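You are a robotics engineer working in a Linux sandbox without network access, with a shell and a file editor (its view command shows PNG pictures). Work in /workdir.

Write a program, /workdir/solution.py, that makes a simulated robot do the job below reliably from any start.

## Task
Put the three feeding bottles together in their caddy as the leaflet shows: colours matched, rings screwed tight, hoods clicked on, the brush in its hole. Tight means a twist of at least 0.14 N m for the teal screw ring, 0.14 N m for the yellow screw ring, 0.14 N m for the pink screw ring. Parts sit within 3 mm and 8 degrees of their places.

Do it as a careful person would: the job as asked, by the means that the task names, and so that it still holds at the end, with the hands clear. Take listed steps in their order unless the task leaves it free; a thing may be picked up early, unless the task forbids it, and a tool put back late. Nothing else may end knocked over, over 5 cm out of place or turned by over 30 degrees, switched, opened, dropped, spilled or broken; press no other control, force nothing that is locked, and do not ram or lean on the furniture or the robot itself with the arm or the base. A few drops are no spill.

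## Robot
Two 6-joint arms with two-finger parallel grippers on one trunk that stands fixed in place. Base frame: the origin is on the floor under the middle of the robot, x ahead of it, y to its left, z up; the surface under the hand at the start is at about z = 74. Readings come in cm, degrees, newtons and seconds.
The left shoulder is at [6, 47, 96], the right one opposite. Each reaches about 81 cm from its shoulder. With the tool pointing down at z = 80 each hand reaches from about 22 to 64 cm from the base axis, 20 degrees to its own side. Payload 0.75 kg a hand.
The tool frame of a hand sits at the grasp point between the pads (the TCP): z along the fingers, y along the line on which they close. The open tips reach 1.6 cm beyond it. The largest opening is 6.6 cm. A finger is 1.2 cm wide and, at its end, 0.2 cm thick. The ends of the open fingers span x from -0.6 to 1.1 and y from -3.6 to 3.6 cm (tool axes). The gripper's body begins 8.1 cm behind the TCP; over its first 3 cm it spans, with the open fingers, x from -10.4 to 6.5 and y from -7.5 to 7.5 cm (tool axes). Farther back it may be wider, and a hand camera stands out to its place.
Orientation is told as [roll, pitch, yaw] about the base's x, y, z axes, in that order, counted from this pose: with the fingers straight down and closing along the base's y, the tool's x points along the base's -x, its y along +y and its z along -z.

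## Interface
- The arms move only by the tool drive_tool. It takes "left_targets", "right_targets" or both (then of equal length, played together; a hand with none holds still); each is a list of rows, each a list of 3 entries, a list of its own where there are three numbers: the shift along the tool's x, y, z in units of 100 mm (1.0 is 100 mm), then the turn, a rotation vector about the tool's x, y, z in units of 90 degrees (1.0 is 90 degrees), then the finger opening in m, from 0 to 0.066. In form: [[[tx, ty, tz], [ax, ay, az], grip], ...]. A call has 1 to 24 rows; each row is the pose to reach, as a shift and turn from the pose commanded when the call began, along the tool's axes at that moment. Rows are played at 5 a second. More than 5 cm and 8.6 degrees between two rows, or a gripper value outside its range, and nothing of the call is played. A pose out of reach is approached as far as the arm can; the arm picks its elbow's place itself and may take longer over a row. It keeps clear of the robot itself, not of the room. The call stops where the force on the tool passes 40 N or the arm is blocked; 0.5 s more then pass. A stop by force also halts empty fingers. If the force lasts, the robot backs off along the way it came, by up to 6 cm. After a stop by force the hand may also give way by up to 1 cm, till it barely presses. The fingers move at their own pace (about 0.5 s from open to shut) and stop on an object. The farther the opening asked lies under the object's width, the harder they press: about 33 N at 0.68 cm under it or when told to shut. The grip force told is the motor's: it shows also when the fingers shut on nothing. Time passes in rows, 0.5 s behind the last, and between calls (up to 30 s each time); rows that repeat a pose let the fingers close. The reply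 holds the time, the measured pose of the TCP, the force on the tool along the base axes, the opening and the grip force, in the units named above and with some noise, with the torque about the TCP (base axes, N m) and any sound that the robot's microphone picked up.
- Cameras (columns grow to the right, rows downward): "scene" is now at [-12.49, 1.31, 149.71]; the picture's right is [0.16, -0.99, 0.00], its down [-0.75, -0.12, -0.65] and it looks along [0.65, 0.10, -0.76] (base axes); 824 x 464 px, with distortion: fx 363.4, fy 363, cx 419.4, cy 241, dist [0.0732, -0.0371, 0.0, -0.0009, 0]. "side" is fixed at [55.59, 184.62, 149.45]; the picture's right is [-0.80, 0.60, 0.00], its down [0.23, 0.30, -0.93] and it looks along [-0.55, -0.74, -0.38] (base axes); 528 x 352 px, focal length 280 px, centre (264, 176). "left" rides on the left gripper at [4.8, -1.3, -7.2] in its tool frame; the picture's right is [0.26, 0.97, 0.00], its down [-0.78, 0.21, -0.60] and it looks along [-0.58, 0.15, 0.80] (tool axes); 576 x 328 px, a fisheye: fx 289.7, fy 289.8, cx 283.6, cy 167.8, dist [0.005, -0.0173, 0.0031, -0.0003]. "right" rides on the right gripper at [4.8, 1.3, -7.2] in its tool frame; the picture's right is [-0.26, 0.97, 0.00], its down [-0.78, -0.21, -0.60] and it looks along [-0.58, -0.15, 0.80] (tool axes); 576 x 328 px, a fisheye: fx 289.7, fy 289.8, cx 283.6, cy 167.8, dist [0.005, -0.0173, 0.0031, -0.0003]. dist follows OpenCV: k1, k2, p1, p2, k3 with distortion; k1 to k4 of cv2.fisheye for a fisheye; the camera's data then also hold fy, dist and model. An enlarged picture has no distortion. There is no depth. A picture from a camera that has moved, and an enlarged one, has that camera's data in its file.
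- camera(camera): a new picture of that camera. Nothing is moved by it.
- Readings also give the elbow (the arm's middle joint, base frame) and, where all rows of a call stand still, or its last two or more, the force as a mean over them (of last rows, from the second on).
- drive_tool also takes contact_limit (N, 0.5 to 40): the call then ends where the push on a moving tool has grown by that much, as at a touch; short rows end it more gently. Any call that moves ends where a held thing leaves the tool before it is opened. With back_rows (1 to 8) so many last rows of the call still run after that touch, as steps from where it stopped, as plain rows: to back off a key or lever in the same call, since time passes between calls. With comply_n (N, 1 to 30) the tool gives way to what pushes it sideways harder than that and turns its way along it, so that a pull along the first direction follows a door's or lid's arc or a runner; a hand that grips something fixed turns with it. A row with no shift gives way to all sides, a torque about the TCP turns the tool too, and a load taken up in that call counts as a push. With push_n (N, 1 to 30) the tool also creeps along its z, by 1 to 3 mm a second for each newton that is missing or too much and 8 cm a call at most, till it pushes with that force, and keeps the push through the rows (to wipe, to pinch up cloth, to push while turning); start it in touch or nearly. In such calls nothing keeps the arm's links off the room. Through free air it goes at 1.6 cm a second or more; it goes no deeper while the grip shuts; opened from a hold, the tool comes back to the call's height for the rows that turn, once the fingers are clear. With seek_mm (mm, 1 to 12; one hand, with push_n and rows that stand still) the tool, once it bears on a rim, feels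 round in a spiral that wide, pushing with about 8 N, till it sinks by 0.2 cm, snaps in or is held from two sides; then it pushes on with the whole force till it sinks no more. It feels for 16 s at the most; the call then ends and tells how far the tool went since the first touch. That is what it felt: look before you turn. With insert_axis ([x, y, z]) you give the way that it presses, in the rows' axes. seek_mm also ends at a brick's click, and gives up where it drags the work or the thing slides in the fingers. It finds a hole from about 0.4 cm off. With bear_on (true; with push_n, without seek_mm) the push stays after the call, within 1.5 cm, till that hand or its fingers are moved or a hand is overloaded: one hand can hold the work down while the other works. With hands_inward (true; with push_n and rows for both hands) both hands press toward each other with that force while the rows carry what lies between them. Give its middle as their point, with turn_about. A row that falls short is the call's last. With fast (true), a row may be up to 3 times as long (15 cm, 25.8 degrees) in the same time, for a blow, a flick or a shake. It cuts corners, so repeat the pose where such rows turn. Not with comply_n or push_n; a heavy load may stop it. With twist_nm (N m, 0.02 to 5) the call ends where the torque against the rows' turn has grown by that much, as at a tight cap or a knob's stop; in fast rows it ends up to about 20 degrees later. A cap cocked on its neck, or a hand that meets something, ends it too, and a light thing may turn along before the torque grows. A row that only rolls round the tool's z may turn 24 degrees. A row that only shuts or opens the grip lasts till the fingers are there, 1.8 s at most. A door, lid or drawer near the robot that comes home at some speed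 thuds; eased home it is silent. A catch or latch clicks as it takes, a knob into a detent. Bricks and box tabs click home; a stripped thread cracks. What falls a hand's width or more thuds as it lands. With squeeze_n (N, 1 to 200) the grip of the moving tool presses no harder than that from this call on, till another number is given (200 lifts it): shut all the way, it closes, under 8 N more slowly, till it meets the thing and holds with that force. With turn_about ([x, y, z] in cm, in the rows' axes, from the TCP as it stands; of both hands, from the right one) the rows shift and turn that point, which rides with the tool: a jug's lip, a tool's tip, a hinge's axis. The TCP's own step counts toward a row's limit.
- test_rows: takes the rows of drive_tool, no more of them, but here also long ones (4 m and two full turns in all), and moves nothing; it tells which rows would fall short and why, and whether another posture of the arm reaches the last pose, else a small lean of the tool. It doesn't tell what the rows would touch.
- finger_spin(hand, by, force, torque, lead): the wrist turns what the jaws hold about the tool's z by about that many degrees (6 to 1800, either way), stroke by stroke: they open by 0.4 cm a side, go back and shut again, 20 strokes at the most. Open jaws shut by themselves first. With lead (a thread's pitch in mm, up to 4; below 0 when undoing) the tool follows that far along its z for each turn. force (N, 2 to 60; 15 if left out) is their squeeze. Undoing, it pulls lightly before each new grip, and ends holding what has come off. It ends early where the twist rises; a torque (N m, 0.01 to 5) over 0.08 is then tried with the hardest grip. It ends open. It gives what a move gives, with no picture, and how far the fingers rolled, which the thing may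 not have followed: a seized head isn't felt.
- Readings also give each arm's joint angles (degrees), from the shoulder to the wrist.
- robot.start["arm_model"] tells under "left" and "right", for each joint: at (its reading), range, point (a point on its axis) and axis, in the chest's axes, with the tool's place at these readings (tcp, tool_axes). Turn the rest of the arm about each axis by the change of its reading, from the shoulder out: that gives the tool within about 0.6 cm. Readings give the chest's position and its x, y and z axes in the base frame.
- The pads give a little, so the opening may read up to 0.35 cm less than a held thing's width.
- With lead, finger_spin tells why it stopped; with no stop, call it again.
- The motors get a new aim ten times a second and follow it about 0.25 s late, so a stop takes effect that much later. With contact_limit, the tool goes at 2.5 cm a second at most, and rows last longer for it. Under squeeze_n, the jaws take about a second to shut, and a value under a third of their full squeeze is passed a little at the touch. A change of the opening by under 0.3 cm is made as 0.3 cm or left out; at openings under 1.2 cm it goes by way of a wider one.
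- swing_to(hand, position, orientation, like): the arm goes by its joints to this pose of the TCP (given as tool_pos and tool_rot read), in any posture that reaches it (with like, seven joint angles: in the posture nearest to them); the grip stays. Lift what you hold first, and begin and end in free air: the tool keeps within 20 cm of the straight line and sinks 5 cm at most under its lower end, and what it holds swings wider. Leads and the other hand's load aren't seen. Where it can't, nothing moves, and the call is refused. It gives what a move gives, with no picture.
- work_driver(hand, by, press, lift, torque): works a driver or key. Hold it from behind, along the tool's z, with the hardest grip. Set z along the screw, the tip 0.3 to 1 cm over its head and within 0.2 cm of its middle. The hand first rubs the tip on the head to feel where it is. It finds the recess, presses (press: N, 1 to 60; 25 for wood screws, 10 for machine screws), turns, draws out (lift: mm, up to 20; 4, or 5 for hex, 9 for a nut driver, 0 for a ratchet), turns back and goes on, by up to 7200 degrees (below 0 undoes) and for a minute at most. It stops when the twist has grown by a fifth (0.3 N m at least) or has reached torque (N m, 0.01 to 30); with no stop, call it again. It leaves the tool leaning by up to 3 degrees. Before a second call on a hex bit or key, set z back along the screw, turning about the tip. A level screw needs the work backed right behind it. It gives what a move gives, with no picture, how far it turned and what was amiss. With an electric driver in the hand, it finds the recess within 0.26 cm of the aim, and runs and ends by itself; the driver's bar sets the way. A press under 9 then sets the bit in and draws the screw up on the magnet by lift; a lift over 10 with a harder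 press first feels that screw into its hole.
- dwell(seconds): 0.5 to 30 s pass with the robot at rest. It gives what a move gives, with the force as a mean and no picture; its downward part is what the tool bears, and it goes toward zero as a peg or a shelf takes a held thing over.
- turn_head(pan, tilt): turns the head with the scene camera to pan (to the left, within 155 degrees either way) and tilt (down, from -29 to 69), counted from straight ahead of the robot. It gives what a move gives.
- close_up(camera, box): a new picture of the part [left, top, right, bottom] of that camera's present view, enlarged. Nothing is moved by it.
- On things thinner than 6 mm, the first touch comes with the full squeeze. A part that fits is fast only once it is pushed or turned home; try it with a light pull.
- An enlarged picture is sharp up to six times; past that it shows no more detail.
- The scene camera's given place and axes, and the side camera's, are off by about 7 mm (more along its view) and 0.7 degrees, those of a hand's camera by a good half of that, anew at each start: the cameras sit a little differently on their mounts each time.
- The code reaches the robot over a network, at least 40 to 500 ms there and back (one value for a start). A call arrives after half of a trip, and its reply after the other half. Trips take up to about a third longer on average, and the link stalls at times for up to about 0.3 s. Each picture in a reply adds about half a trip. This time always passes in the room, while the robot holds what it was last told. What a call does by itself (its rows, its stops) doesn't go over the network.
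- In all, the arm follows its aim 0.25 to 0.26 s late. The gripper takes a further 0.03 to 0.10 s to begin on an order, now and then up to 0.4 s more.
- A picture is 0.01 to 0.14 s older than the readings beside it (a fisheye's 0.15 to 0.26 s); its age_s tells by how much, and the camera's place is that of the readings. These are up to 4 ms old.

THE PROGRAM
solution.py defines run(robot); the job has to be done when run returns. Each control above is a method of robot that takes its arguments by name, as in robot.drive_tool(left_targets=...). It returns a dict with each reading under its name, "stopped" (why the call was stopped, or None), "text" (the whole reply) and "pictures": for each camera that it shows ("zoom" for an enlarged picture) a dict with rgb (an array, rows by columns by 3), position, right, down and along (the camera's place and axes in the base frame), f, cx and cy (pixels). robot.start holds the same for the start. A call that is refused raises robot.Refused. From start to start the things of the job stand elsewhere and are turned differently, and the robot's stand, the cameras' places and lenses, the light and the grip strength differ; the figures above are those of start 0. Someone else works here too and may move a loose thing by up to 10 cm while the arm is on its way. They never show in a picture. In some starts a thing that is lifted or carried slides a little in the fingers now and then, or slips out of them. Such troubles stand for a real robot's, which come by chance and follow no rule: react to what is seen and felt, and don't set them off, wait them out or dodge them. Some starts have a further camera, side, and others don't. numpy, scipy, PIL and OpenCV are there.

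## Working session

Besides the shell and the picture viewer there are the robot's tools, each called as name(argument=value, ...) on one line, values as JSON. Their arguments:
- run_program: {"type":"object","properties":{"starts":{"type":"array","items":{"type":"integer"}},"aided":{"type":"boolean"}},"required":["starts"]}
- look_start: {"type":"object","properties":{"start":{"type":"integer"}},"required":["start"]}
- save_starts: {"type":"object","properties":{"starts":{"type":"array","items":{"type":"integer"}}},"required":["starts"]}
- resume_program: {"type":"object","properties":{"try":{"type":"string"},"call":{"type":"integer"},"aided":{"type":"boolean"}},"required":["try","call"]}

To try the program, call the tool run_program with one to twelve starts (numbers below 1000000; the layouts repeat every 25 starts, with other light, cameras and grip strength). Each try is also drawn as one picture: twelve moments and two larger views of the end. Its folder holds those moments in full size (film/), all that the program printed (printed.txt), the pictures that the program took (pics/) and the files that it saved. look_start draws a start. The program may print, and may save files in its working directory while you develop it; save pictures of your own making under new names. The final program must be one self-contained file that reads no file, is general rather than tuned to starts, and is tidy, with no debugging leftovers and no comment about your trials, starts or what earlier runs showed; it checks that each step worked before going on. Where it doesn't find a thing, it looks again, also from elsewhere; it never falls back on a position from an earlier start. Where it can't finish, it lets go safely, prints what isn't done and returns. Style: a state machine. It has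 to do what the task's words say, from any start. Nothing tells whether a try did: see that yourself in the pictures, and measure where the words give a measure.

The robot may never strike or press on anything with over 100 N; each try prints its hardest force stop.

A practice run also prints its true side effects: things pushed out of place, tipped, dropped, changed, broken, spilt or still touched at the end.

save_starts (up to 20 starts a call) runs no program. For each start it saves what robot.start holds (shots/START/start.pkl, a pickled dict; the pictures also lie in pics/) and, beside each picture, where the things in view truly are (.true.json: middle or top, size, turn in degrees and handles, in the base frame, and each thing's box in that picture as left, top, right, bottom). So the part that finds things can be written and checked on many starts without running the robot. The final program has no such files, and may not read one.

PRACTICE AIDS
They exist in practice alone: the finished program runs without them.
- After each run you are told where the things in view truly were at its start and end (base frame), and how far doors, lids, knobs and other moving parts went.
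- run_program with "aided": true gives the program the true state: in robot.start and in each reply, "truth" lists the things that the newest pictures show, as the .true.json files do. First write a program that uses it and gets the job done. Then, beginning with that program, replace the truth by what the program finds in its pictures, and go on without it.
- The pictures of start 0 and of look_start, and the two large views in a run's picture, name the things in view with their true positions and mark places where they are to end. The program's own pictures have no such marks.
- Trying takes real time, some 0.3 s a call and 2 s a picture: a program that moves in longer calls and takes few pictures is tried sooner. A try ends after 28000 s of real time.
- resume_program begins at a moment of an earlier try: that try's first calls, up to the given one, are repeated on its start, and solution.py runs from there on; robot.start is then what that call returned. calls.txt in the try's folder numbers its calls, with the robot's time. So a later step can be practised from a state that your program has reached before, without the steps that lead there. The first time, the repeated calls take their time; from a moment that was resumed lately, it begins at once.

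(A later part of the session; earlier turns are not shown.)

```bash
cd /workdir; ls runs; cat runs/*_start6/printed.txt | cut -c1-220
```

```text
003_start0
004_start0
004_start15
004_start6
left 1 [42.2  8.7 96.1] [-0.42  0.4  -1.09] [1.1 1.1 0.2] [-0.35  0.34 -1.04] [1.  1.1 0.2] [-4.7, 5.7, -0.1] None [136, 0, 469, 174] (576, 576, 3) 379 4.75 2.2 1.1
left 2 [ 39.2   6.6 103. ] [-0.23  0.26 -0.81] [0.4 0.9 0. ] [-0.15  0.26 -0.74] [0.6 0.8 0.2] [-3.6, 5.5, -1.5] None [159, 0, 428, 185] (576, 576, 3) 500 2.16 1.54 1.04
left 3 [ 46.   15.8 101.8] [-0.    0.23 -1.56] [1.3 1.1 0.3] [-0.09  0.18 -1.59] [1.1 1.3 0.2] [7.4, -4.1, 2.2] None [163, 0, 444, 162] (576, 576, 3) 471 2.52 1.45 1.17
left 4 [42.1 19.1 95.5] [-0.14  0.05 -1.09] [ 1.1  1.4 -0.6] [-0.16  0.06 -1.1 ] [ 1.   1.4 -0.4] [6.9, -3.1, -1.7] None [179, 0, 454, 151] (576, 576, 3) 477 2.78 1.3 1.08
left 5 [ 44.9  14.9 100.2] [-0.27  0.27 -0.76] [0.3 0.7 0. ] [-0.23  0.29 -0.7 ] [0.5 1.  0.2] [-6.4, 5.1, -1.7] None [173, 0, 449, 168] (576, 576, 3) 478 2.31 1.61 1.15
left 6 [40.   6.5 99.1] [-0.38  0.06 -0.94] [ 0.7  1.  -0.2] [-0.24  0.08 -0.92] [ 0.9  0.8 -0.1] [-5.2, 7.4, -1.3] None [134, 0, 451, 171] (576, 576, 3) 407 2.35 1.32 1.04
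left 7 [33.1  0.1 98.5] [-0.4   0.15 -0.91] [ 0.9  0.8 -0.5] [-0.31  0.18 -0.89] [ 1.   0.7 -0.3] [-3.8, 8.6, -1.8] None [129, 0, 426, 166] (576, 576, 3) 443 2.28 1.76 1.56
left 8 [ 43.4  11.6 101.4] [-0.09  0.27 -1.87] [1.7 1.7 0.3] [-0.1   0.21 -1.79] [1.5 1.7 0.3] [0.1, 1.4, -4.7] None [185, 0, 433, 194] (576, 576, 3) 544 3.58 1.53 1.19
left 9 [38.7 -0.3 94.9] [-0.3   0.3  -1.14] [ 0.9  0.7 -0.2] [-0.28  0.32 -1.05] [ 0.9  0.6 -0.1] [-4.7, 10.4, -1.1] None [93, 35, 469, 141] (576, 576, 3) 344 3.12 1.61 1.09
left 10 [36.9  6.8 99.4] [-0.04  0.07 -1.68] [1.7 1.1 0.3] [-0.11  0.12 -1.71] [1.8 1.1 0.3] [5.9, -8.7, 0.9] None [152, 0, 436, 189] (576, 576, 3) 468 3.02 1.06 0.96
left 11 [44.4 13.2 97.1] [ 0.02  0.06 -0.82] [0.8 0.4 0. ] [-0.02  0.01 -0.82] [ 0.6  0.5 -0. ] [1.9, -1.5, 2.2] None [197, 0, 431, 177] (576, 576, 3) 579 2.48 1.06 1.12
left 12 [40.7  5.  98.9] [-0.18  0.32 -0.99] [0.8 0.7 0.1] [-0.16  0.3  -0.97] [0.8 0.7 0.1] [-4.9, 6.5, -2.0] None [137, 0, 459, 185] (576, 576, 3) 398 3.93 1.04 0.98
left 13 [48.8  7.9 97.3] [-0.25  0.09 -0.97] [0.6 0.9 0.1] [-0.23  0.08 -0.94] [0.6 0.9 0.1] [-9.9, 9.4, -3.5] None [180, 0, 451, 208] (576, 576, 3) 486 3.91 1.05 1.03
left 14 [45.2  8.1 95.8] [-0.12  0.14 -2.06] [ 1.4  1.6 -0.1] [-0.13  0.16 -2.03] [ 1.4  1.6 -0.1] [6.1, -5.2, -0.5] None [146, 0, 481, 202] (576, 576, 3) 372 2.17 1.72 1.01
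left 15 [ 43.   12.6 102.8] [ 0.08 -0.14 -1.93] [ 1.5  1.2 -0.1] [ 0.03 -0.16 -1.84] [ 1.4  1.3 -0. ] [7.5, -6.6, 1.4] None [164, 0, 443, 179] (576, 576, 3) 475 1.79 0.98 0.95
left 16 [48.5 10.2 98.7] [-0.17  0.22 -1.04] [0.8 0.9 0.3] [-0.13  0.17 -0.99] [0.7 0.9 0.2] [-8.5, 6.4, -2.7] None [171, 0, 458, 195] (576, 576, 3) 454 2.7 1.12 0.87
left 17 [43.1  5.3 94.5] [-0.12  0.17 -1.99] [1.6 1.5 0. ] [-0.09  0.21 -1.97] [1.7 1.3 0.1] [7.2, -10.4, -0.3] None [107, 0, 478, 186] (576, 576, 3) 328 2.14 1.32 1.08
left 18 [47.1  8.7 97.3] [-0.12  0.37 -0.92] [1.  0.3 0.3] [-0.21  0.23 -0.9 ] [0.7 0.6 0.1] [-5.6, 5.3, -2.3] None [132, 0, 476, 168] (576, 576, 3) 362 1.9 1.04 0.89
left 19 [ 42.4   9.9 102.3] [-0.05  0.08 -1.75] [1.3 1.5 0.3] [-0.07  0.13 -1.79] [1.4 1.4 0.3] [7.0, -8.8, 3.1] None [167, 0, 438, 192] (576, 576, 3) 493 2.23 0.99 0.97
left 20 [41.8  8.9 95.1] [-0.04  0.23 -1.54] [ 1.4  1.4 -0.2] [-0.04  0.23 -1.58] [ 1.4  1.4 -0.2] [5.5, -6.2, -0.3] None [129, 0, 473, 170] (576, 576, 3) 363 1.78 1.34 0.88
left 21 [ 33.9  -1.6 100.1] [-0.19  0.2  -1.06] [ 0.9  0.7 -0.7] [-0.13  0.15 -1.01] [ 1.1  0.7 -0.6] [-4.8, 12.4, -2.3] None [124, 28, 436, 141] (576, 576, 3) 437 2.22 0.94 0.81
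left 22 [39.5 17.4 95.3] [ 0.07  0.02 -1.2 ] [ 1.4  0.7 -0.2] [-0.15 -0.07 -1.24] [ 0.8  1.2 -0.2] [4.6, -3.4, -1.8] None [162, 28, 442, 150] (576, 576, 3) 497 2.75 0.89 1.01
right 1 [43.2 -7.5 98.5] [-0.27 -0.43 -1.04] [-1.2  1.2 -0.3] [-0.25 -0.36 -1.07] [-1.2  1.1 -0.3] [-4.7, -6.6, -1.3] None [112, 3, 443, 153] (576, 576, 3) 388 3.56 1.07 0.94
right 2 [ 43.9 -16.5  96.9] [ 0.07 -0.16 -1.46] [-1.4  1.5  0.2] [-0.07 -0.13 -1.47] [-1.2  1.7  0.1] [8.0, 3.9, -1.0] None [114, 0, 407, 147] (576, 576, 3) 446 2.05 0.93 1.1
right 3 [44.  -6.9 96.2] [-0.4  -0.35 -0.94] [-0.3  0.8 -0.1] [-0.31 -0.34 -0.95] [-0.6  0.8 -0.1] [-6.5, -6.9, -1.2] None [96, 0, 426, 192] (576, 576, 3) 383 2.11 1.03 0.99
right 4 [39.7 -5.3 97.3] [-0.02 -0.14 -1.94] [-1.5  1.4 -0.1] [-0.02 -0.16 -1.91] [-1.6  1.3  0. ] [7.0, 8.6, 0.1] None [103, 23, 456, 151] (576, 576, 3) 369 2.44 0.89 0.88
right 5 [38.9 -4.2 96.6] [-0.11 -0.35 -0.89] [-0.6  1.  -0. ] [-0.07 -0.31 -0.92] [-0.9  0.7 -0.3] [-4.2, -7.7, -0.8] None [107, 10, 456, 149] (576, 576, 3) 366 2.07 0.95 0.89
right 6 [39.1 -1.4 95.8] [-0.11 -0.46 -0.97] [-0.7  0.9 -0.2] [-0.06 -0.43 -0.96] [-0.7  0.8 -0.2] [-3.1, -9.0, -1.1] None [97, 14, 465, 156] (576, 576, 3) 343 1.96 0.94 1.08
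right 7 [ 49.8 -20.5  96.9] [-0.31 -0.34 -0.8 ] [-0.9  0.9 -0.3] [-0.22 -0.31 -0.77] [-0.9  0.9 -0.2] [-8.6, -2.3, -0.5] None [153, 0, 348, 160] (576, 576, 3) 709 3.24 1.28 1.01
right 8 [37.  -3.1 96.5] [-0.31 -0.37 -0.83] [-0.9  0.9  0.2] [-0.27 -0.34 -0.84] [-1.   0.9  0.1] [-2.8, -8.7, -1.5] None [126, 0, 447, 170] (576, 576, 3) 401 2.53 1.0 0.91
right 9 [ 38.2  -6.7 100.2] [ 0.17  0.07 -1.69] [-1.6  0.8  0.1] [ 0.12  0.06 -1.71] [-1.6  1.   0.1] [6.6, 8.7, -1.0] None [123, 0, 433, 171] (576, 576, 3) 420 1.6 1.4 1.17
right 10 [45.2 -5.1 95.9] [-0.15 -0.37 -1.  ] [-0.9  0.4 -0.2] [-0.13 -0.31 -0.94] [-0.8  0.5 -0.2] [-8.1, -7.2, -1.5] None [93, 0, 459, 171] (576, 576, 3) 335 1.62 1.0 1.02
right 11 [38.1 -8.7 96.3] [-0.03  0.05 -1.63] [-1.4  1.7  0.1] [-0.06 -0.04 -1.67] [-1.5  1.5  0.1] [5.1, 8.3, -1.1] None [110, 0, 423, 177] (576, 576, 3) 412 1.59 1.56 1.13
right 12 [43.1 -3.3 95.9] [-0.18 -0.27 -1.04] [-1.   0.7  0.2] [-0.16 -0.25 -1.01] [-1.1  0.7  0.1] [-7.5, -9.3, -1.3] None [103, 0, 465, 176] (576, 576, 3) 341 1.76 0.97 0.95
right 13 [ 45.2 -14.1  95.5] [ 0.21 -0.2  -1.66] [-1.4  1.4 -0.1] [ 0.01 -0.19 -1.61] [-1.2  1.6 -0.1] [8.8, 4.8, -0.4] None [94, 0, 412, 165] (576, 576, 3) 398 2.06 1.48 0.98
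right 14 [45.3 -4.8 96.6] [-0.34 -0.07 -1.02] [-0.7  1.   0. ] [-0.27 -0.1  -0.99] [-1.   0.9 -0.1] [-7.7, -9.6, -1.5] None [110, 0, 413, 215] (576, 576, 3) 428 1.92 0.94 1.06
right 15 [ 47.8 -10.8  97.4] [ 0.19 -0.26 -2.1 ] [-1.7  1.7 -0.3] [ 0.11 -0.23 -2.04] [-1.5  1.8 -0.3] [10.6, 8.1, 1.1] None [93, 0, 412, 195] (576, 576, 3) 396 1.5 1.01 1.1
right 16 [ 42.4  -8.7 100.3] [ 0.11  0.01 -1.66] [-1.6  1.6  0.2] [ 0.12 -0.03 -1.65] [-1.6  1.5  0.2] [6.4, 7.2, 0.9] None [119, 1, 436, 156] (576, 576, 3) 408 2.08 0.88 0.96
right 17 [35.7  1.6 98.5] [-0.38  0.05 -1.  ] [-0.9  1.   0.6] [-0.34  0.03 -0.97] [-1.   1.1  0.4] [-4.0, -11.3, -1.8] None [120, 43, 450, 135] (576, 576, 3) 416 1.76 1.0 0.99
right 18 [47.  -8.3 97.4] [-0.   -0.57 -0.92] [-1.   0.4 -0.7] [-0.09 -0.46 -0.94] [-0.9  0.8 -0.3] [-8.4, -7.1, -1.7] None [97, 6, 440, 155] (576, 576, 3) 370 2.79 1.04 0.9
right 19 [39.2  0.4 94.3] [-0.36 -0.13 -1.1 ] [-0.8  1.   0.4] [-0.25 -0.17 -1.02] [-0.9  0.8  0.3] [-5.2, -10.5, -0.8] None [93, 16, 474, 155] (576, 576, 3) 327 2.15 1.01 1.01
right 20 [ 51.8 -11.9  97. ] [-0.09 -0.39 -0.93] [-0.9  1.  -0.5] [-0.08 -0.36 -0.9 ] [-0.9  1.  -0.4] [-11.7, -6.6, -2.8] None [103, 0, 387, 194] (576, 576, 3) 455 4.13 1.02 1.16
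right 21 [44.  -9.1 96.7] [-0.16  0.12 -1.87] [-1.3  1.8  0.3] [-0.12  0.02 -1.83] [-1.5  1.5  0.3] [8.4, 8.0, 0.4] None [123, 0, 376, 203] (576, 576, 3) 527 2.27 0.96 1.0
right 22 [ 35.6 -13.4  94.6] [ 0.14 -0.12 -1.19] [-1.2  1.2 -0.2] [ 0.12 -0.17 -1.22] [-1.4  1.   0. ] [4.7, 5.8, -0.9] None [118, 0, 414, 152] (576, 576, 3) 442 2.48 1.51 0.85
```

```bash
cd /workdir; python3 -c "
import pickle,cv2,numpy as np
L=pickle.load(open('runs/004_start6/log.pkl','rb'))['log']
ims=[L[i]['zoom']['rgb'][:,:,::-1] for i in (1,7,12,28,35,40)]
cv2.imwrite('tmp/a.png',np.vstack([np.hstack(ims[:3]),np.hstack(ims[3:])]))
print({k:v for k,v in L[1]['zoom'].items() if k!='rgb'});print({k:v for k,v in L[1]['pic'].items() if k!='rgb'})
print(L[1]['r'])
"
```

```text
{'position': array([ 33.51,  10.77, 107.87]), 'right': array([0.6822, 0.7101, 0.1742]), 'down': array([ 0.3503, -0.5266,  0.7746]), 'along': array([ 0.6417, -0.4675, -0.608 ]), 'f': 499.5, 'cx': 262.4, 'cy': 453.6, 'age_s': 0.225}
{'position': array([ 33.51,  10.77, 107.87]), 'right': array([0.6822, 0.7101, 0.1742]), 'down': array([ 0.3503, -0.5266,  0.7745]), 'along': array([ 0.6417, -0.4674, -0.6081]), 'f': 289.7, 'cx': 283.6, 'cy': 167.8, 'fy': 289.8, 'dist': array([ 0.005 , -0.0173,  0.0031, -0.0003]), 'model': 'fisheye', 'age_s': 0.212}
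{'stopped': None, 'text': 'time: 13.5\nleft_tool_pos: [39.03, 6.84, 102.29]\nleft_tool_rot: [13.8, -11.9, -61.4]\nleft_contact_force: [-3.6, 5.5, -1.5]\nleft_mean force: [-5.32, 8.32, -3.44]\nleft_torque: [-0.08, 0.07, -0.01]\nleft_finger_gap: 6.61\nleft_grasp_force: 0.0\nleft_joint angles: [55.3, 23.4, 0.0, 66.4, -12.8, 77.3, -3.3]\nleft_elbow: [15.91, 32.71, 121.19]\nright_tool_pos: [30.01, -46.91, 107.63]\nright_tool_rot: [0.0, 0.9, -0.1]\nright_contact_force: [3.9, 0.4, 1.0]\nright_mean force: [3.71, 0.35, 1.87]\nright_torque: [0.06, 0.06, 0.03]\nright_finger_gap: 6.61\nright_grasp_force: 0.1\nright_joint angles: [0.2, -21.9, 0.0, 108.9, 0.0, 93.8, 0.3]\nright_elbow: [0.41, -47.0, 126.1]\nchest position: [-0.01, -0.02, 96.0]\nchest axes: [[1.0, 0.0, 0.0], [0.0, 1.0, 0.0], [0.0, 0.0, 1.0]]', 'time': 13.5, 'left_tool_pos': [39.03, 6.84, 102.29], 'left_tool_rot': [13.8, -11.9, -61.4], 'left_contact_force': [-3.6, 5.5, -1.5], 'left_mean force': [-5.32, 8.32, -3.44], 'left_torque': [-0.08, 0.07, -0.01], 'left_finger_gap': 6.61, 'left_grasp_force': 0.0, 'left_joint angles': [55.3, 23.4, 0.0, 66.4, -12.8, 77.3, -3.3], 'left_elbow': [15.91, 32.71, 121.19], 'right_tool_pos': [30.01, -46.91, 107.63], 'right_tool_rot': [0.0, 0.9, -0.1], 'right_contact_force': [3.9, 0.4, 1.0], 'right_mean force': [3.71, 0.35, 1.87], 'right_torque': [0.06, 0.06, 0.03], 'right_finger_gap': 6.61, 'right_grasp_force': 0.1, 'right_joint angles': [0.2, -21.9, 0.0, 108.9, 0.0, 93.8, 0.3], 'right_elbow': [0.41, -47.0, 126.1], 'chest position': [-0.01, -0.02, 96.0], 'chest axes': [[1.0, 0.0, 0.0], [0.0, 1.0, 0.0], [0.0, 0.0, 1.0]]}
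```

View /workdir/tmp/a.png

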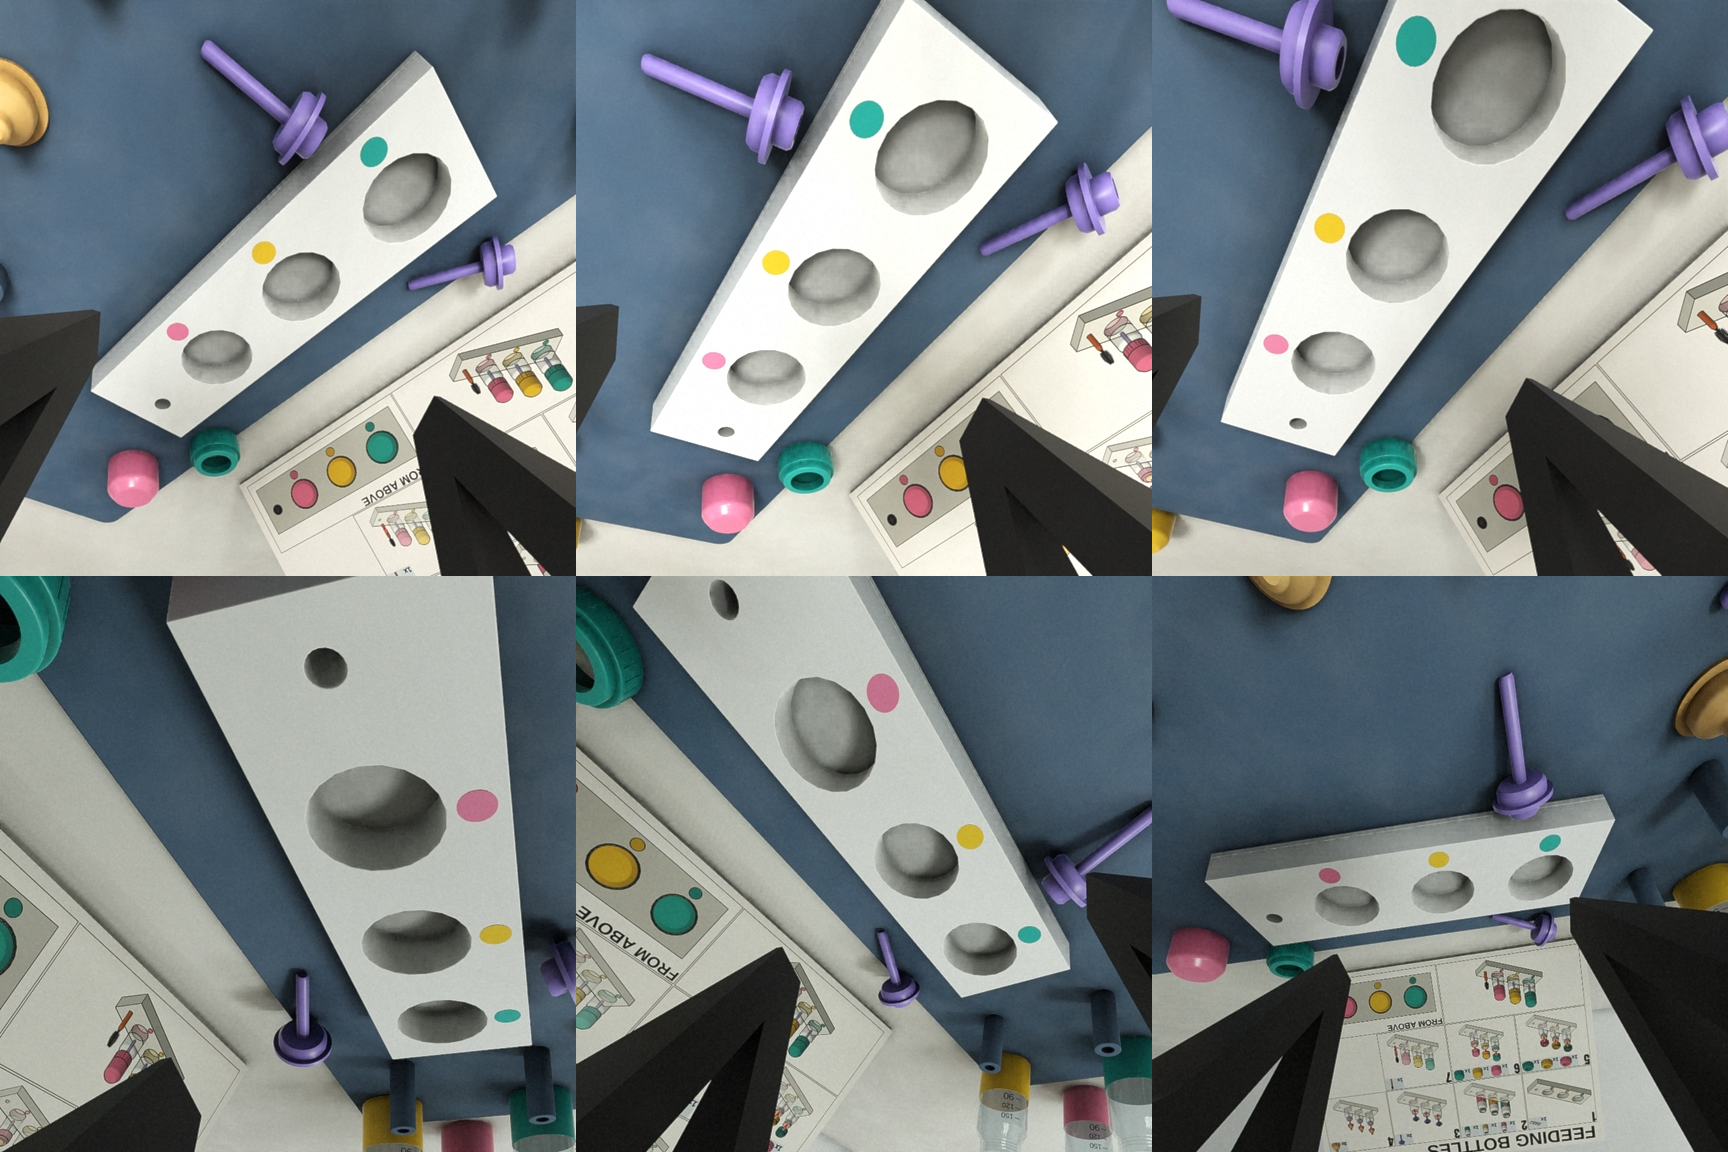

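```bash
cd /workdir; cat > tmp/c1.py <<'E'
import json,numpy as np,cv2
c=json.load(open('runs/003_start0/pics/009_zoom.json'))
def hit(u,v,z):
    d=np.array(c['along'])+(u-c['cx'])/c['f']*np.array(c['right'])+(v-c['cy'])/c['f']*np.array(c['down'])
    p=np.array(c['position']); return p+d*(z-p[2])/d[2]
for n,(u,v) in dict(c1=(89.5,94),c2=(754,169.5),c3=(759.5,334),c4=(51,248),d1=(154.5,236.5),d2=(348.5,260),d3=(546,284.5),h1=(168,170),h2=(356.5,192.5),h3=(549,215.5),b=(700.5,232.5),h2l=(295,190),h2r=(418,196),bl=(685.5,232),br=(716,233),dl=(330,260),dr=(367,261)).items():
    print(n,hit(u,v,78).round(2))
print(hit(53,286,75),hit(749,373,75))
E
python3 tmp/c1.py
```

```text
c1 [53.51 14.74 78.  ]
c2 [ 53.62 -15.95  78.  ]
c3 [ 44.19 -15.91  78.  ]
c4 [44.09 14.78 78.  ]
d1 [45.45 10.38 78.  ]
d2 [45.47  1.77 78.  ]
d3 [45.46 -6.84 78.  ]
h1 [49.4  10.38 78.  ]
h2 [49.41  1.78 78.  ]
h3 [49.41 -6.83 78.  ]
b [ 49.47 -13.5   78.  ]
h2l [49.12  4.54 78.  ]
h2r [49.63 -0.97 78.  ]
bl [ 49.4  -12.84  78.  ]
br [ 49.55 -14.18  78.  ]
dl [45.34  2.57 78.  ]
dr [45.54  0.96 78.  ]
[44.29625473 14.83998744 75.        ] [ 44.33808572 -16.11345253  75.        ]
```

```bash
cd /workdir; cat > tmp/cad.py <<'E'
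import numpy as np,cv2,pickle
from scipy.spatial.transform import Rotation as Rot
from scipy.optimize import least_squares
from scipy.ndimage import map_coordinates
# caddy frame: origin at the middle hole on the top, x away, y left
G0=dict(pitch=8.6,rh=2.78,dx=-3.95,rd=0.8,by=-15.27,bx=0.0,rb=0.67,x0=-5.27,x1=4.15,y0=-17.7,y1=13.0)
def contours(G,n=40):
    P=[];T=[];K=[]
    def circ(c,r,k,m):
        a=np.arange(m)*2*np.pi/m
        P.append(np.c_[c[0]+r*np.cos(a),c[1]+r*np.sin(a),0*a]);T.append(np.c_[-np.sin(a),np.cos(a),0*a]);K.extend([k]*m)
    for i in(-1,0,1):
        circ((0,i*G['pitch']),G['rh'],0,32);circ((G['dx'],i*G['pitch']),G['rd'],1,24)
    circ((G['bx'],G['by']),G['rb'],0,16)
    c=np.array([[G['x0'],G['y0'],0],[G['x0'],G['y1'],0],[G['x1'],G['y1'],0],[G['x1'],G['y0'],0]])
    for i in range(4):
        m=60 if i%2==0 else 24
        t=np.linspace(.03,.97,m)[:,None];a,b=c[i],c[(i+1)%4]
        P.append(a+(b-a)*t);T.append(np.tile((b-a)/np.linalg.norm(b-a),(m,1)));K.extend([2]*m)
    return np.vstack(P),np.vstack(T),np.array(K)
def camR(p): 
    R=np.c_[p['right'],p['down'],p['along']];u,_,v=np.linalg.svd(R);return u@v
def pj(p,R,t,X):
    x=(X-t)@R
    return np.c_[p['cx']+p['f']*x[:,0]/x[:,2],p['cy']+p['f']*x[:,1]/x[:,2]]
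def dots(p):
    im=p['rgb'];hsv=cv2.cvtColor(cv2.GaussianBlur(im,(0,0),1),cv2.COLOR_RGB2HSV).astype(int)
    out={}
    for name,(lo,hi) in dict(t=(70,95),y=(15,35),p=(155,180)).items():
        m=((hsv[...,0]>=lo)&(hsv[...,0]<=hi)&(hsv[...,1]>65)).astype(np.uint8)
        n,lab,st,cen=cv2.connectedComponentsWithStats(m)
        c=[]
        for i in range(1,n):
            if not 40<st[i,4]<3500: continue
            mm=(lab==i).astype(np.uint8);ring=cv2.dilate(mm,np.ones((9,9)))>cv2.dilate(mm,np.ones((5,5)))
            if np.median(hsv[...,1][ring])<35: c.append((cen[i],st[i,4]))
        out[name]=c
    return out
def edges(p,R,t,G,w):
    P,T,K=contours(G)
    uv=pj(p,R,t,P);d=pj(p,R,t,P+0.01*T)-uv;d/=np.linalg.norm(d,axis=1)[:,None]
    nrm=np.c_[d[:,1],-d[:,0]]
    up=pj(p,R,t,P+0.01*np.cross(T,[0,0,1]))-uv
    nrm*=np.sign((up*nrm).sum(1))[:,None]   # toward the white face
    s=np.arange(-w-2,w+2.01,0.5)
    xy=uv[:,None]+s[None,:,None]*nrm[:,None]
    g=p['g']
    v=sum(map_coordinates(g,[xy[...,1]+k*d[:,1:2],xy[...,0]+k*d[:,:1]],order=1,cval=np.nan) for k in(-1,0,1))/3
    gr=v[:,3:]-v[:,:-3];s2=(s[3:]+s[:-3])/2
    ok=np.isfinite(gr).all(1);gr=np.nan_to_num(gr)
    white=np.nanmedian(v[:,-1])
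    sc=gr*(v[:,np.minimum(np.arange(gr.shape[1])+5,v.shape[1]-1)]>white*.88)
    i=np.clip(sc.argmax(1),1,gr.shape[1]-2);r=np.arange(len(i))
    a,b,c=gr[r,i-1],gr[r,i],gr[r,i+1]
    off=s2[i]+0.5*np.clip(0.5*(a-c)/np.minimum(a-2*b+c,-1e-6),-1,1)
    ok&=(b>8)&(sc.max(1)>8)
    return ok,uv+off[:,None]*nrm,nrm
def fit(p,C,G):
    R0=camR(p);t0=p['position']-C
    p['g']=p['rgb'].min(2).astype(np.float32)
    D=dots(p);X=np.array([[G['dx'],i*G['pitch'],0] for i in(1,0,-1)])
    best=None
    for a in D['t']:
      for b in D['y']:
        for c in D['p']:
            uv=np.array([a[0],b[0],c[0]])
            f=lambda x:np.r_[(pj(p,Rot.from_rotvec(x[:3]).as_matrix()@R0,t0+x[3:],X)-uv).ravel(),x[:3]/.05,x[3:]/2]
            r=least_squares(f,np.zeros(6))
            if best is None or r.cost<best.cost: best=r
    if best is None or best.cost>8: return None
    x=best.x
    for w in(14,8,4,2):
        R=Rot.from_rotvec(x[:3]).as_matrix()@R0
        ok,q,n=edges(p,R,t0+x[3:],G,w);P=contours(G)[0]
        f=lambda x:((pj(p,Rot.from_rotvec(x[:3]).as_matrix()@R0,t0+x[3:],P[ok])-q[ok])*n[ok]).sum(1)
        r=least_squares(f,x,loss='cauchy',f_scale=w/5);x=r.x
    return dict(R=Rot.from_rotvec(x[:3]).as_matrix()@R0,t=t0+x[3:],ok=ok,q=q,n=n,res=np.median(abs(r.fun)),p=p)
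if __name__=='__main__':
    G=dict(G0);F=[]
    data={}
    for st,C in((0,(49.4,1.8,78)),(6,(54.4,1.8,78)),(15,(54.4,1.8,78))):
        data[st]=pickle.load(open(f'runs/004_start{st}/log.pkl','rb'))
        for e in data[st]['log']: e['C']=np.array(C)
    for it in range(2):
        F=[]
        for st in data:
            for e in data[st]['log']:
                e['fit']=f=fit(e['zoom'],e['C'],G)
                if f and f['res']<.5 and f['ok'].sum()>200:F.append(f)
        print(len(F),np.median([f['res'] for f in F]))
        keys=[k for k in G if k!='pitch']
        # gauss-newton with poses eliminated
        H=np.zeros((len(keys),)*2);g=np.zeros(len(keys))
        for f in F:
            def res(x):
                GG=dict(G)
                for k,v in zip(keys,x[6:]):GG[k]+=v
                return ((pj(f['p'],Rot.from_rotvec(x[:3]).as_matrix()@f['R'],f['t']+x[3:6],contours(GG)[0][f['ok']])-f['q'][f['ok']])*f['n'][f['ok']]).sum(1)
            x=np.zeros(6+len(keys));r=res(x);J=np.array([(res(x+1e-5*np.eye(len(x))[i])-r)/1e-5 for i in range(len(x))]).T
            w=1/np.sqrt(1+(r/.5)**2);J*=w[:,None];r=r*w
            A=J[:,6:]-J[:,:6]@np.linalg.lstsq(J[:,:6],J[:,6:],rcond=None)[0]
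            H+=A.T@A;g+=A.T@r
        for k,v in zip(keys,-np.linalg.solve(H,g)):G[k]+=v
        print({k:round(float(v),3) for k,v in G.items()})
    for st in data:
        for e in data[st]['log']:
            e['fit']=fit(e['zoom'],e['C'],G)
    pickle.dump({st:dict(model=data[st]['model'],log=[dict(h=e['h'],p=e['p'],R=e['R'],r=e['r'],C=e['C'],cam=(e['zoom']['position'],camR(e['zoom'])),fit=(e['fit']['t'],e['fit']['R'],e['fit']['res'],e['fit']['ok'].sum())) for e in data[st]['log'] if e['fit']]) for st in data},open('tmp/fits.pkl','wb'))
E
time python3 tmp/cad.py
```

```text
Still running in the background as job /tmp/bash_jobs.1000/db19e96715ec (pid 1290).
```

```bash
cd /workdir; cat /tmp/bash_jobs.1000/db19e96715ec/stdout; kill -- -$(cat /tmp/bash_jobs.1000/db19e96715ec/pid); cd tmp; timeout 100 python3 -c "
import os,time
from cad import *
L=pickle.load(open('../runs/004_start6/log.pkl','rb'))['log']
for e in L[:6]:
    t=time.time();D=dots(e['zoom']);print({k:len(v) for k,v in D.items()},time.time()-t)
    t=time.time();f=fit(e['zoom'],np.array((54.4,1.8,78)),G0);print(time.time()-t, f and (f['res'],f['ok'].sum()))
"
```

```text
{'t': 7, 'y': 4, 'p': 3} 0.026943683624267578
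1.3130569458007812 (np.float64(0.14929047476758633), np.int64(324))
{'t': 5, 'y': 6, 'p': 3} 0.02278423309326172
1.5623574256896973 (np.float64(0.14955734716437658), np.int64(351))
{'t': 3, 'y': 3, 'p': 2} 0.016575098037719727
0.24082565307617188 (np.float64(0.19660354588113055), np.int64(348))
{'t': 7, 'y': 6, 'p': 4} 0.01902174949645996
2.3023946285247803 (np.float64(0.1916798515652094), np.int64(327))
{'t': 5, 'y': 7, 'p': 3} 0.02661418914794922
1.6289880275726318 (np.float64(0.17506636307777368), np.int64(352))
{'t': 6, 'y': 4, 'p': 3} 0.014600753784179688
0.9213638305664062 (np.float64(0.1313020956920078), np.int64(315))
```

```bash
cd /workdir; python3 - <<'E'
s=open('tmp/cad.py').read()
s=s.replace("""            uv=np.array([a[0],b[0],c[0]])
""","""            uv=np.array([a[0],b[0],c[0]])
            e=uv-pred
            if abs(e).max()>110 or abs(e-e.mean(0)).max()>35: continue
""").replace("    best=None\n","    best=None;pred=pj(p,R0,t0,X)\n")
open('tmp/cad.py','w').write(s)
E
export OMP_NUM_THREADS=1 OPENBLAS_NUM_THREADS=1; time timeout 500 python3 tmp/cad.py
```

```text
128 0.16314678691047496
{'pitch': 8.6, 'rh': 2.789, 'dx': -4.02, 'rd': 0.801, 'by': -15.279, 'bx': 0.005, 'rb': 0.661, 'x0': -5.364, 'x1': 4.167, 'y0': -17.718, 'y1': 13.044}
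128 0.08458815448430906
{'pitch': 8.6, 'rh': 2.791, 'dx': -4.028, 'rd': 0.801, 'by': -15.281, 'bx': 0.005, 'rb': 0.661, 'x0': -5.375, 'x1': 4.17, 'y0': -17.719, 'y1': 13.05}
real	0m19.908s
user	0m20.050s
sys	0m0.812s
```

```bash
cd /workdir; cat > tmp/kin.py <<'E'
import numpy as np,pickle
from scipy.spatial.transform import Rotation as Rot
from scipy.optimize import least_squares
np.set_printoptions(linewidth=200,suppress=True,precision=2)
D=pickle.load(open('tmp/fits.pkl','rb'))
R0=np.diag([-1.,1,-1])
def rpy2R(r): return Rot.from_euler('xyz',r,degrees=True).as_matrix()@R0
J=[0,1,3,4,5,6]
def fk(m,q):
    R=np.eye(3);t=np.zeros(3);ax=[];pt=[]
    for j,a in zip(J,q):
        w=np.array(m['axis'][j]);w/=np.linalg.norm(w);p=np.array(m['point'][j])+[0,0,96]
        ax.append(R@w);pt.append(R@p+t)
        Q=Rot.from_rotvec(w*np.radians(a-m['at'][j])).as_matrix()
        t=t+R@(p-Q@p);R=R@Q
    return R@(np.array(m['tcp'])+[0,0,96])+t,R@np.array(m['tool_axes']).T,np.array(ax),np.array(pt)
if __name__=='__main__':
  for st,d in D.items():
    for h in('left','right'):
        L=[e for e in d['log'] if e['h']==h and e['fit'][2]<.3 and e['fit'][3]>200]
        print(st,h,len(L))
        for e in L[:8 if st==6 else 3]:
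            q=np.array(e['r'][h+'_joint angles'])[J]
            p,R,ax,pt=fk(d['model'][h],q)
            cp,cR=e['cam'];tp,tR=e['fit'][:2];tp=tp+e['C']
            dR=tR@cR.T
            tcp=np.array(e['r'][h+'_tool_pos'])
            print(q,'fk',p-tcp,'cam in tool',(cp-tcp)@rpy2R(e['r'][h+'_tool_rot']),'| dcam',tp-cp,'dtcp',tp+dR@(tcp-cp)-tcp,'drot',Rot.from_matrix(dR).as_rotvec(degrees=True),'tool',Rot.from_matrix(dR).as_rotvec(degrees=True)@R)
E
python3 tmp/kin.py
```

```text
0 left 22
[54.  14.2 95.8 -7.  46.5  7. ] fk [ 0.01 -0.01 -0.04] cam in tool [ 4.8  -1.3  -7.25] | dcam [1.2  0.79 0.25] dtcp [0.88 0.62 0.03] drot [ 0.75  1.62 -2.29] tool [1.67 1.46 1.87]
[ 61.9  19.   73.4 -14.7  76.3   4.1] fk [ 0.02 -0.02  0.  ] cam in tool [ 4.82 -1.28 -7.24] | dcam [1.17 0.82 0.39] dtcp [0.69 0.64 0.07] drot [ 0.99  2.73 -3.02] tool [2.5  1.49 3.01]
[ 35.   11.9  88.7  21.3  64.7 -20.7] fk [-0.05 -0.03 -0.03] cam in tool [ 4.82 -1.3  -7.26] | dcam [1.09 0.65 0.5 ] dtcp [0.69 0.25 0.63] drot [-1.74  0.61 -3.41] tool [ 2.7  -0.09  2.78]
0 right 18
[ 55.8  25.7  74.4 -13.4  68.2 -21.2] fk [-0.04  0.01  0.01] cam in tool [ 4.79  1.33 -7.26] | dcam [ 0.82 -0.37  0.19] dtcp [ 0.53 -0.23  0.11] drot [0.25 1.44 1.67] tool [-1.62 -0.46 -1.44]
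[ 50.7   1.1 104.7   2.3  48.5  20. ] fk [-0.02 -0.01 -0.04] cam in tool [ 4.84  1.37 -7.2 ] | dcam [ 0.79 -0.53  0.41] dtcp [ 0.67 -0.34  0.39] drot [0.54 0.46 1.28] tool [-1.14  0.34 -0.86]
[54.7 23.6 76.2 -7.5 66.7 13.8] fk [-0.04 -0.01 -0.01] cam in tool [ 4.85  1.36 -7.23] | dcam [ 0.87 -0.44  0.35] dtcp [ 0.65 -0.21  0.25] drot [0.49 1.29 1.69] tool [-1.63  0.5  -1.36]
6 left 22
[47.4 19.2 88.6 -2.9 48.2 -1.7] fk [ 0.02  0.02 -0.05] cam in tool [ 4.8  -1.26 -7.22] | dcam [ 0.27 -0.21  0.14] dtcp [ 0.42 -0.13  0.26] drot [-1.88  0.28  2.19] tool [ 0.38 -1.13 -2.65]
[ 55.3  23.4  66.4 -12.8  77.3  -3.3] fk [ 0.03 -0.01 -0.  ] cam in tool [ 4.81 -1.28 -7.23] | dcam [ 0.12 -0.22  0.08] dtcp [ 0.24 -0.21  0.19] drot [-1.84  0.07  1.93] tool [ 0.53 -1.04 -2.4 ]
[ 29.9  19.6  77.9  22.1  69.6 -24.6] fk [ 0.02 -0.02  0.01] cam in tool [ 4.83 -1.29 -7.27] | dcam [ 0.3  -0.1   0.25] dtcp [ 0.53 -0.01  0.35] drot [-1.18  0.15  2.49] tool [ 0.04 -1.45 -2.35]
[ 27.9   6.7 112.9  40.3  37.2 -63. ] fk [-0.01 -0.03 -0.01] cam in tool [ 4.82 -1.28 -7.24] | dcam [0.39 0.08 0.15] dtcp [0.69 0.25 0.25] drot [-1.13  0.41  2.68] tool [-0.91 -0.98 -2.62]
[ 33.4  15.9  84.8  17.3  61.1 -35.3] fk [ 0.01 -0.   -0.01] cam in tool [ 4.82 -1.28 -7.23] | dcam [ 0.24 -0.06  0.21] dtcp [0.49 0.01 0.35] drot [-1.36  0.12  2.46] tool [-0.32 -1.33 -2.46]
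[ 53.7  21.9  77.3 -10.8  62.9  12.2] fk [ 0.01  0.03 -0.07] cam in tool [ 4.81 -1.29 -7.24] | dcam [ 0.21 -0.28  0.1 ] dtcp [ 0.31 -0.22  0.19] drot [-1.91  0.25  2.03] tool [ 0.74 -0.9  -2.54]
[ 71.1  32.7  63.7 -31.2  79.3  40.9] fk [-0.03 -0.02 -0.01] cam in tool [ 4.82 -1.27 -7.23] | dcam [ 0.15 -0.39 -0.01] dtcp [ 0.16 -0.33 -0.01] drot [-2.12  0.33  1.51] tool [ 1.14 -0.2  -2.35]
[ 43.3  19.3  77.8   0.3  65.5 -33.7] fk [-0.06 -0.03 -0.06] cam in tool [ 4.8  -1.31 -7.27] | dcam [ 0.19 -0.08  0.1 ] dtcp [ 0.41 -0.08  0.25] drot [-1.6   0.06  2.26] tool [-0.2  -1.15 -2.51]
6 right 22
[45.8 24.2 74.5  2.7 62.4 14.6] fk [0.01 0.01 0.07] cam in tool [ 4.87  1.22 -7.26] | dcam [ 0.33  0.44 -0.36] dtcp [0.59 0.6  0.04] drot [ 1.14 -3.11  0.55] tool [ 0.33 -3.16 -1.11]
[ 28.7  13.5  99.8  34.5  48.1 -33.6] fk [-0.01 -0.03  0.01] cam in tool [ 4.91  1.24 -7.29] | dcam [ 0.53  0.16 -0.45] dtcp [ 0.87  0.02 -0.19] drot [-0.69 -3.52 -0.92] tool [ 2.82 -2.04 -1.26]
[48.  26.9 74.6 -4.7 59.7 -9.5] fk [-0.04 -0.01 -0.  ] cam in tool [ 4.9   1.3  -7.24] | dcam [ 0.53  0.54 -0.24] dtcp [0.72 0.74 0.17] drot [ 1.31 -3.1   0.93] tool [ 1.67 -2.86 -1.12]
[ 54.7  23.4  80.8 -12.4  55.8  33.8] fk [ 0.03 -0.03  0.05] cam in tool [ 4.9   1.24 -7.23] | dcam [ 0.22  0.52 -0.22] dtcp [0.36 0.82 0.15] drot [ 1.6  -2.41  1.38] tool [-0.9  -2.86 -1.16]
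[ 58.2  24.2  79.6 -18.8  57.7  37.7] fk [-0.01  0.01  0.02] cam in tool [ 4.88  1.24 -7.25] | dcam [ 0.21  0.56 -0.19] dtcp [0.3  0.9  0.15] drot [ 1.7  -2.14  1.68] tool [-1.12 -2.79 -1.12]
[ 60.5  30.6  70.9 -21.6  62.4  58.8] fk [-0.03  0.04  0.03] cam in tool [ 4.87  1.26 -7.22] | dcam [ 0.06  0.55 -0.19] dtcp [0.19 0.92 0.07] drot [ 1.74 -1.85  1.81] tool [-2.09 -2.06 -1.05]
[ 19.5  21.7  85.7  34.8  62.1 -86.7] fk [-0.   -0.05 -0.02] cam in tool [ 4.86  1.32 -7.26] | dcam [ 0.72  0.15 -0.16] dtcp [ 1.1   0.07 -0.18] drot [-0.9  -3.69 -1.19] tool [ 3.68  1.05 -1.09]
[ 63.5  26.1  77.4 -26.7  63.5  33.7] fk [-0.02  0.01  0.04] cam in tool [ 4.89  1.25 -7.25] | dcam [ 0.23  0.6  -0.16] dtcp [0.26 0.98 0.15] drot [ 1.74 -1.75  2.02] tool [-0.88 -2.89 -1.03]
15 left 22
[47.3 19.1 88.1 -2.7 48.9 -1.7] fk [ 0.03 -0.01  0.02] cam in tool [ 4.85 -1.24 -7.24] | dcam [-0.03 -0.15  0.44] dtcp [0.16 0.   0.55] drot [-2.15  0.61  3.05] tool [ 0.44 -1.06 -3.6 ]
[ 55.3  23.4  66.4 -12.8  77.   -3.1] fk [0.04 0.01 0.01] cam in tool [ 4.81 -1.27 -7.25] | dcam [-0.24 -0.12  0.4 ] dtcp [-0.08 -0.05  0.51] drot [-2.09  0.31  2.73] tool [ 0.67 -0.94 -3.25]
[ 30.   19.9  77.2  22.   69.7 -24.4] fk [-0.01 -0.02  0.  ] cam in tool [ 4.86 -1.31 -7.26] | dcam [0.04 0.09 0.7 ] dtcp [0.29 0.2  0.81] drot [-1.49  0.55  3.07] tool [ 0.3  -1.58 -3.06]
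15 right 22
[45.9 24.  74.7  2.6 62.1 14.8] fk [ 0.02  0.04 -0.05] cam in tool [ 4.8   1.31 -7.18] | dcam [0.03 0.37 0.24] dtcp [0.23 0.63 0.64] drot [ 0.97 -3.13  1.57] tool [ 0.16 -2.95 -2.11]
[ 28.7  13.6  99.9  34.9  47.8 -33.9] fk [-0.04  0.03  0.01] cam in tool [ 4.83  1.3  -7.16] | dcam [ 0.21 -0.07  0.24] dtcp [ 0.42 -0.04  0.59] drot [ 0.07 -3.7   0.33] tool [ 1.79 -2.29 -2.3 ]
[47.9 27.1 74.1 -4.5 59.9 -9.9] fk [-0.02  0.01 -0.01] cam in tool [ 4.8   1.33 -7.22] | dcam [0.09 0.32 0.23] dtcp [0.17 0.6  0.58] drot [ 1.17 -2.77  1.97] tool [ 1.15 -2.69 -2.08]
```

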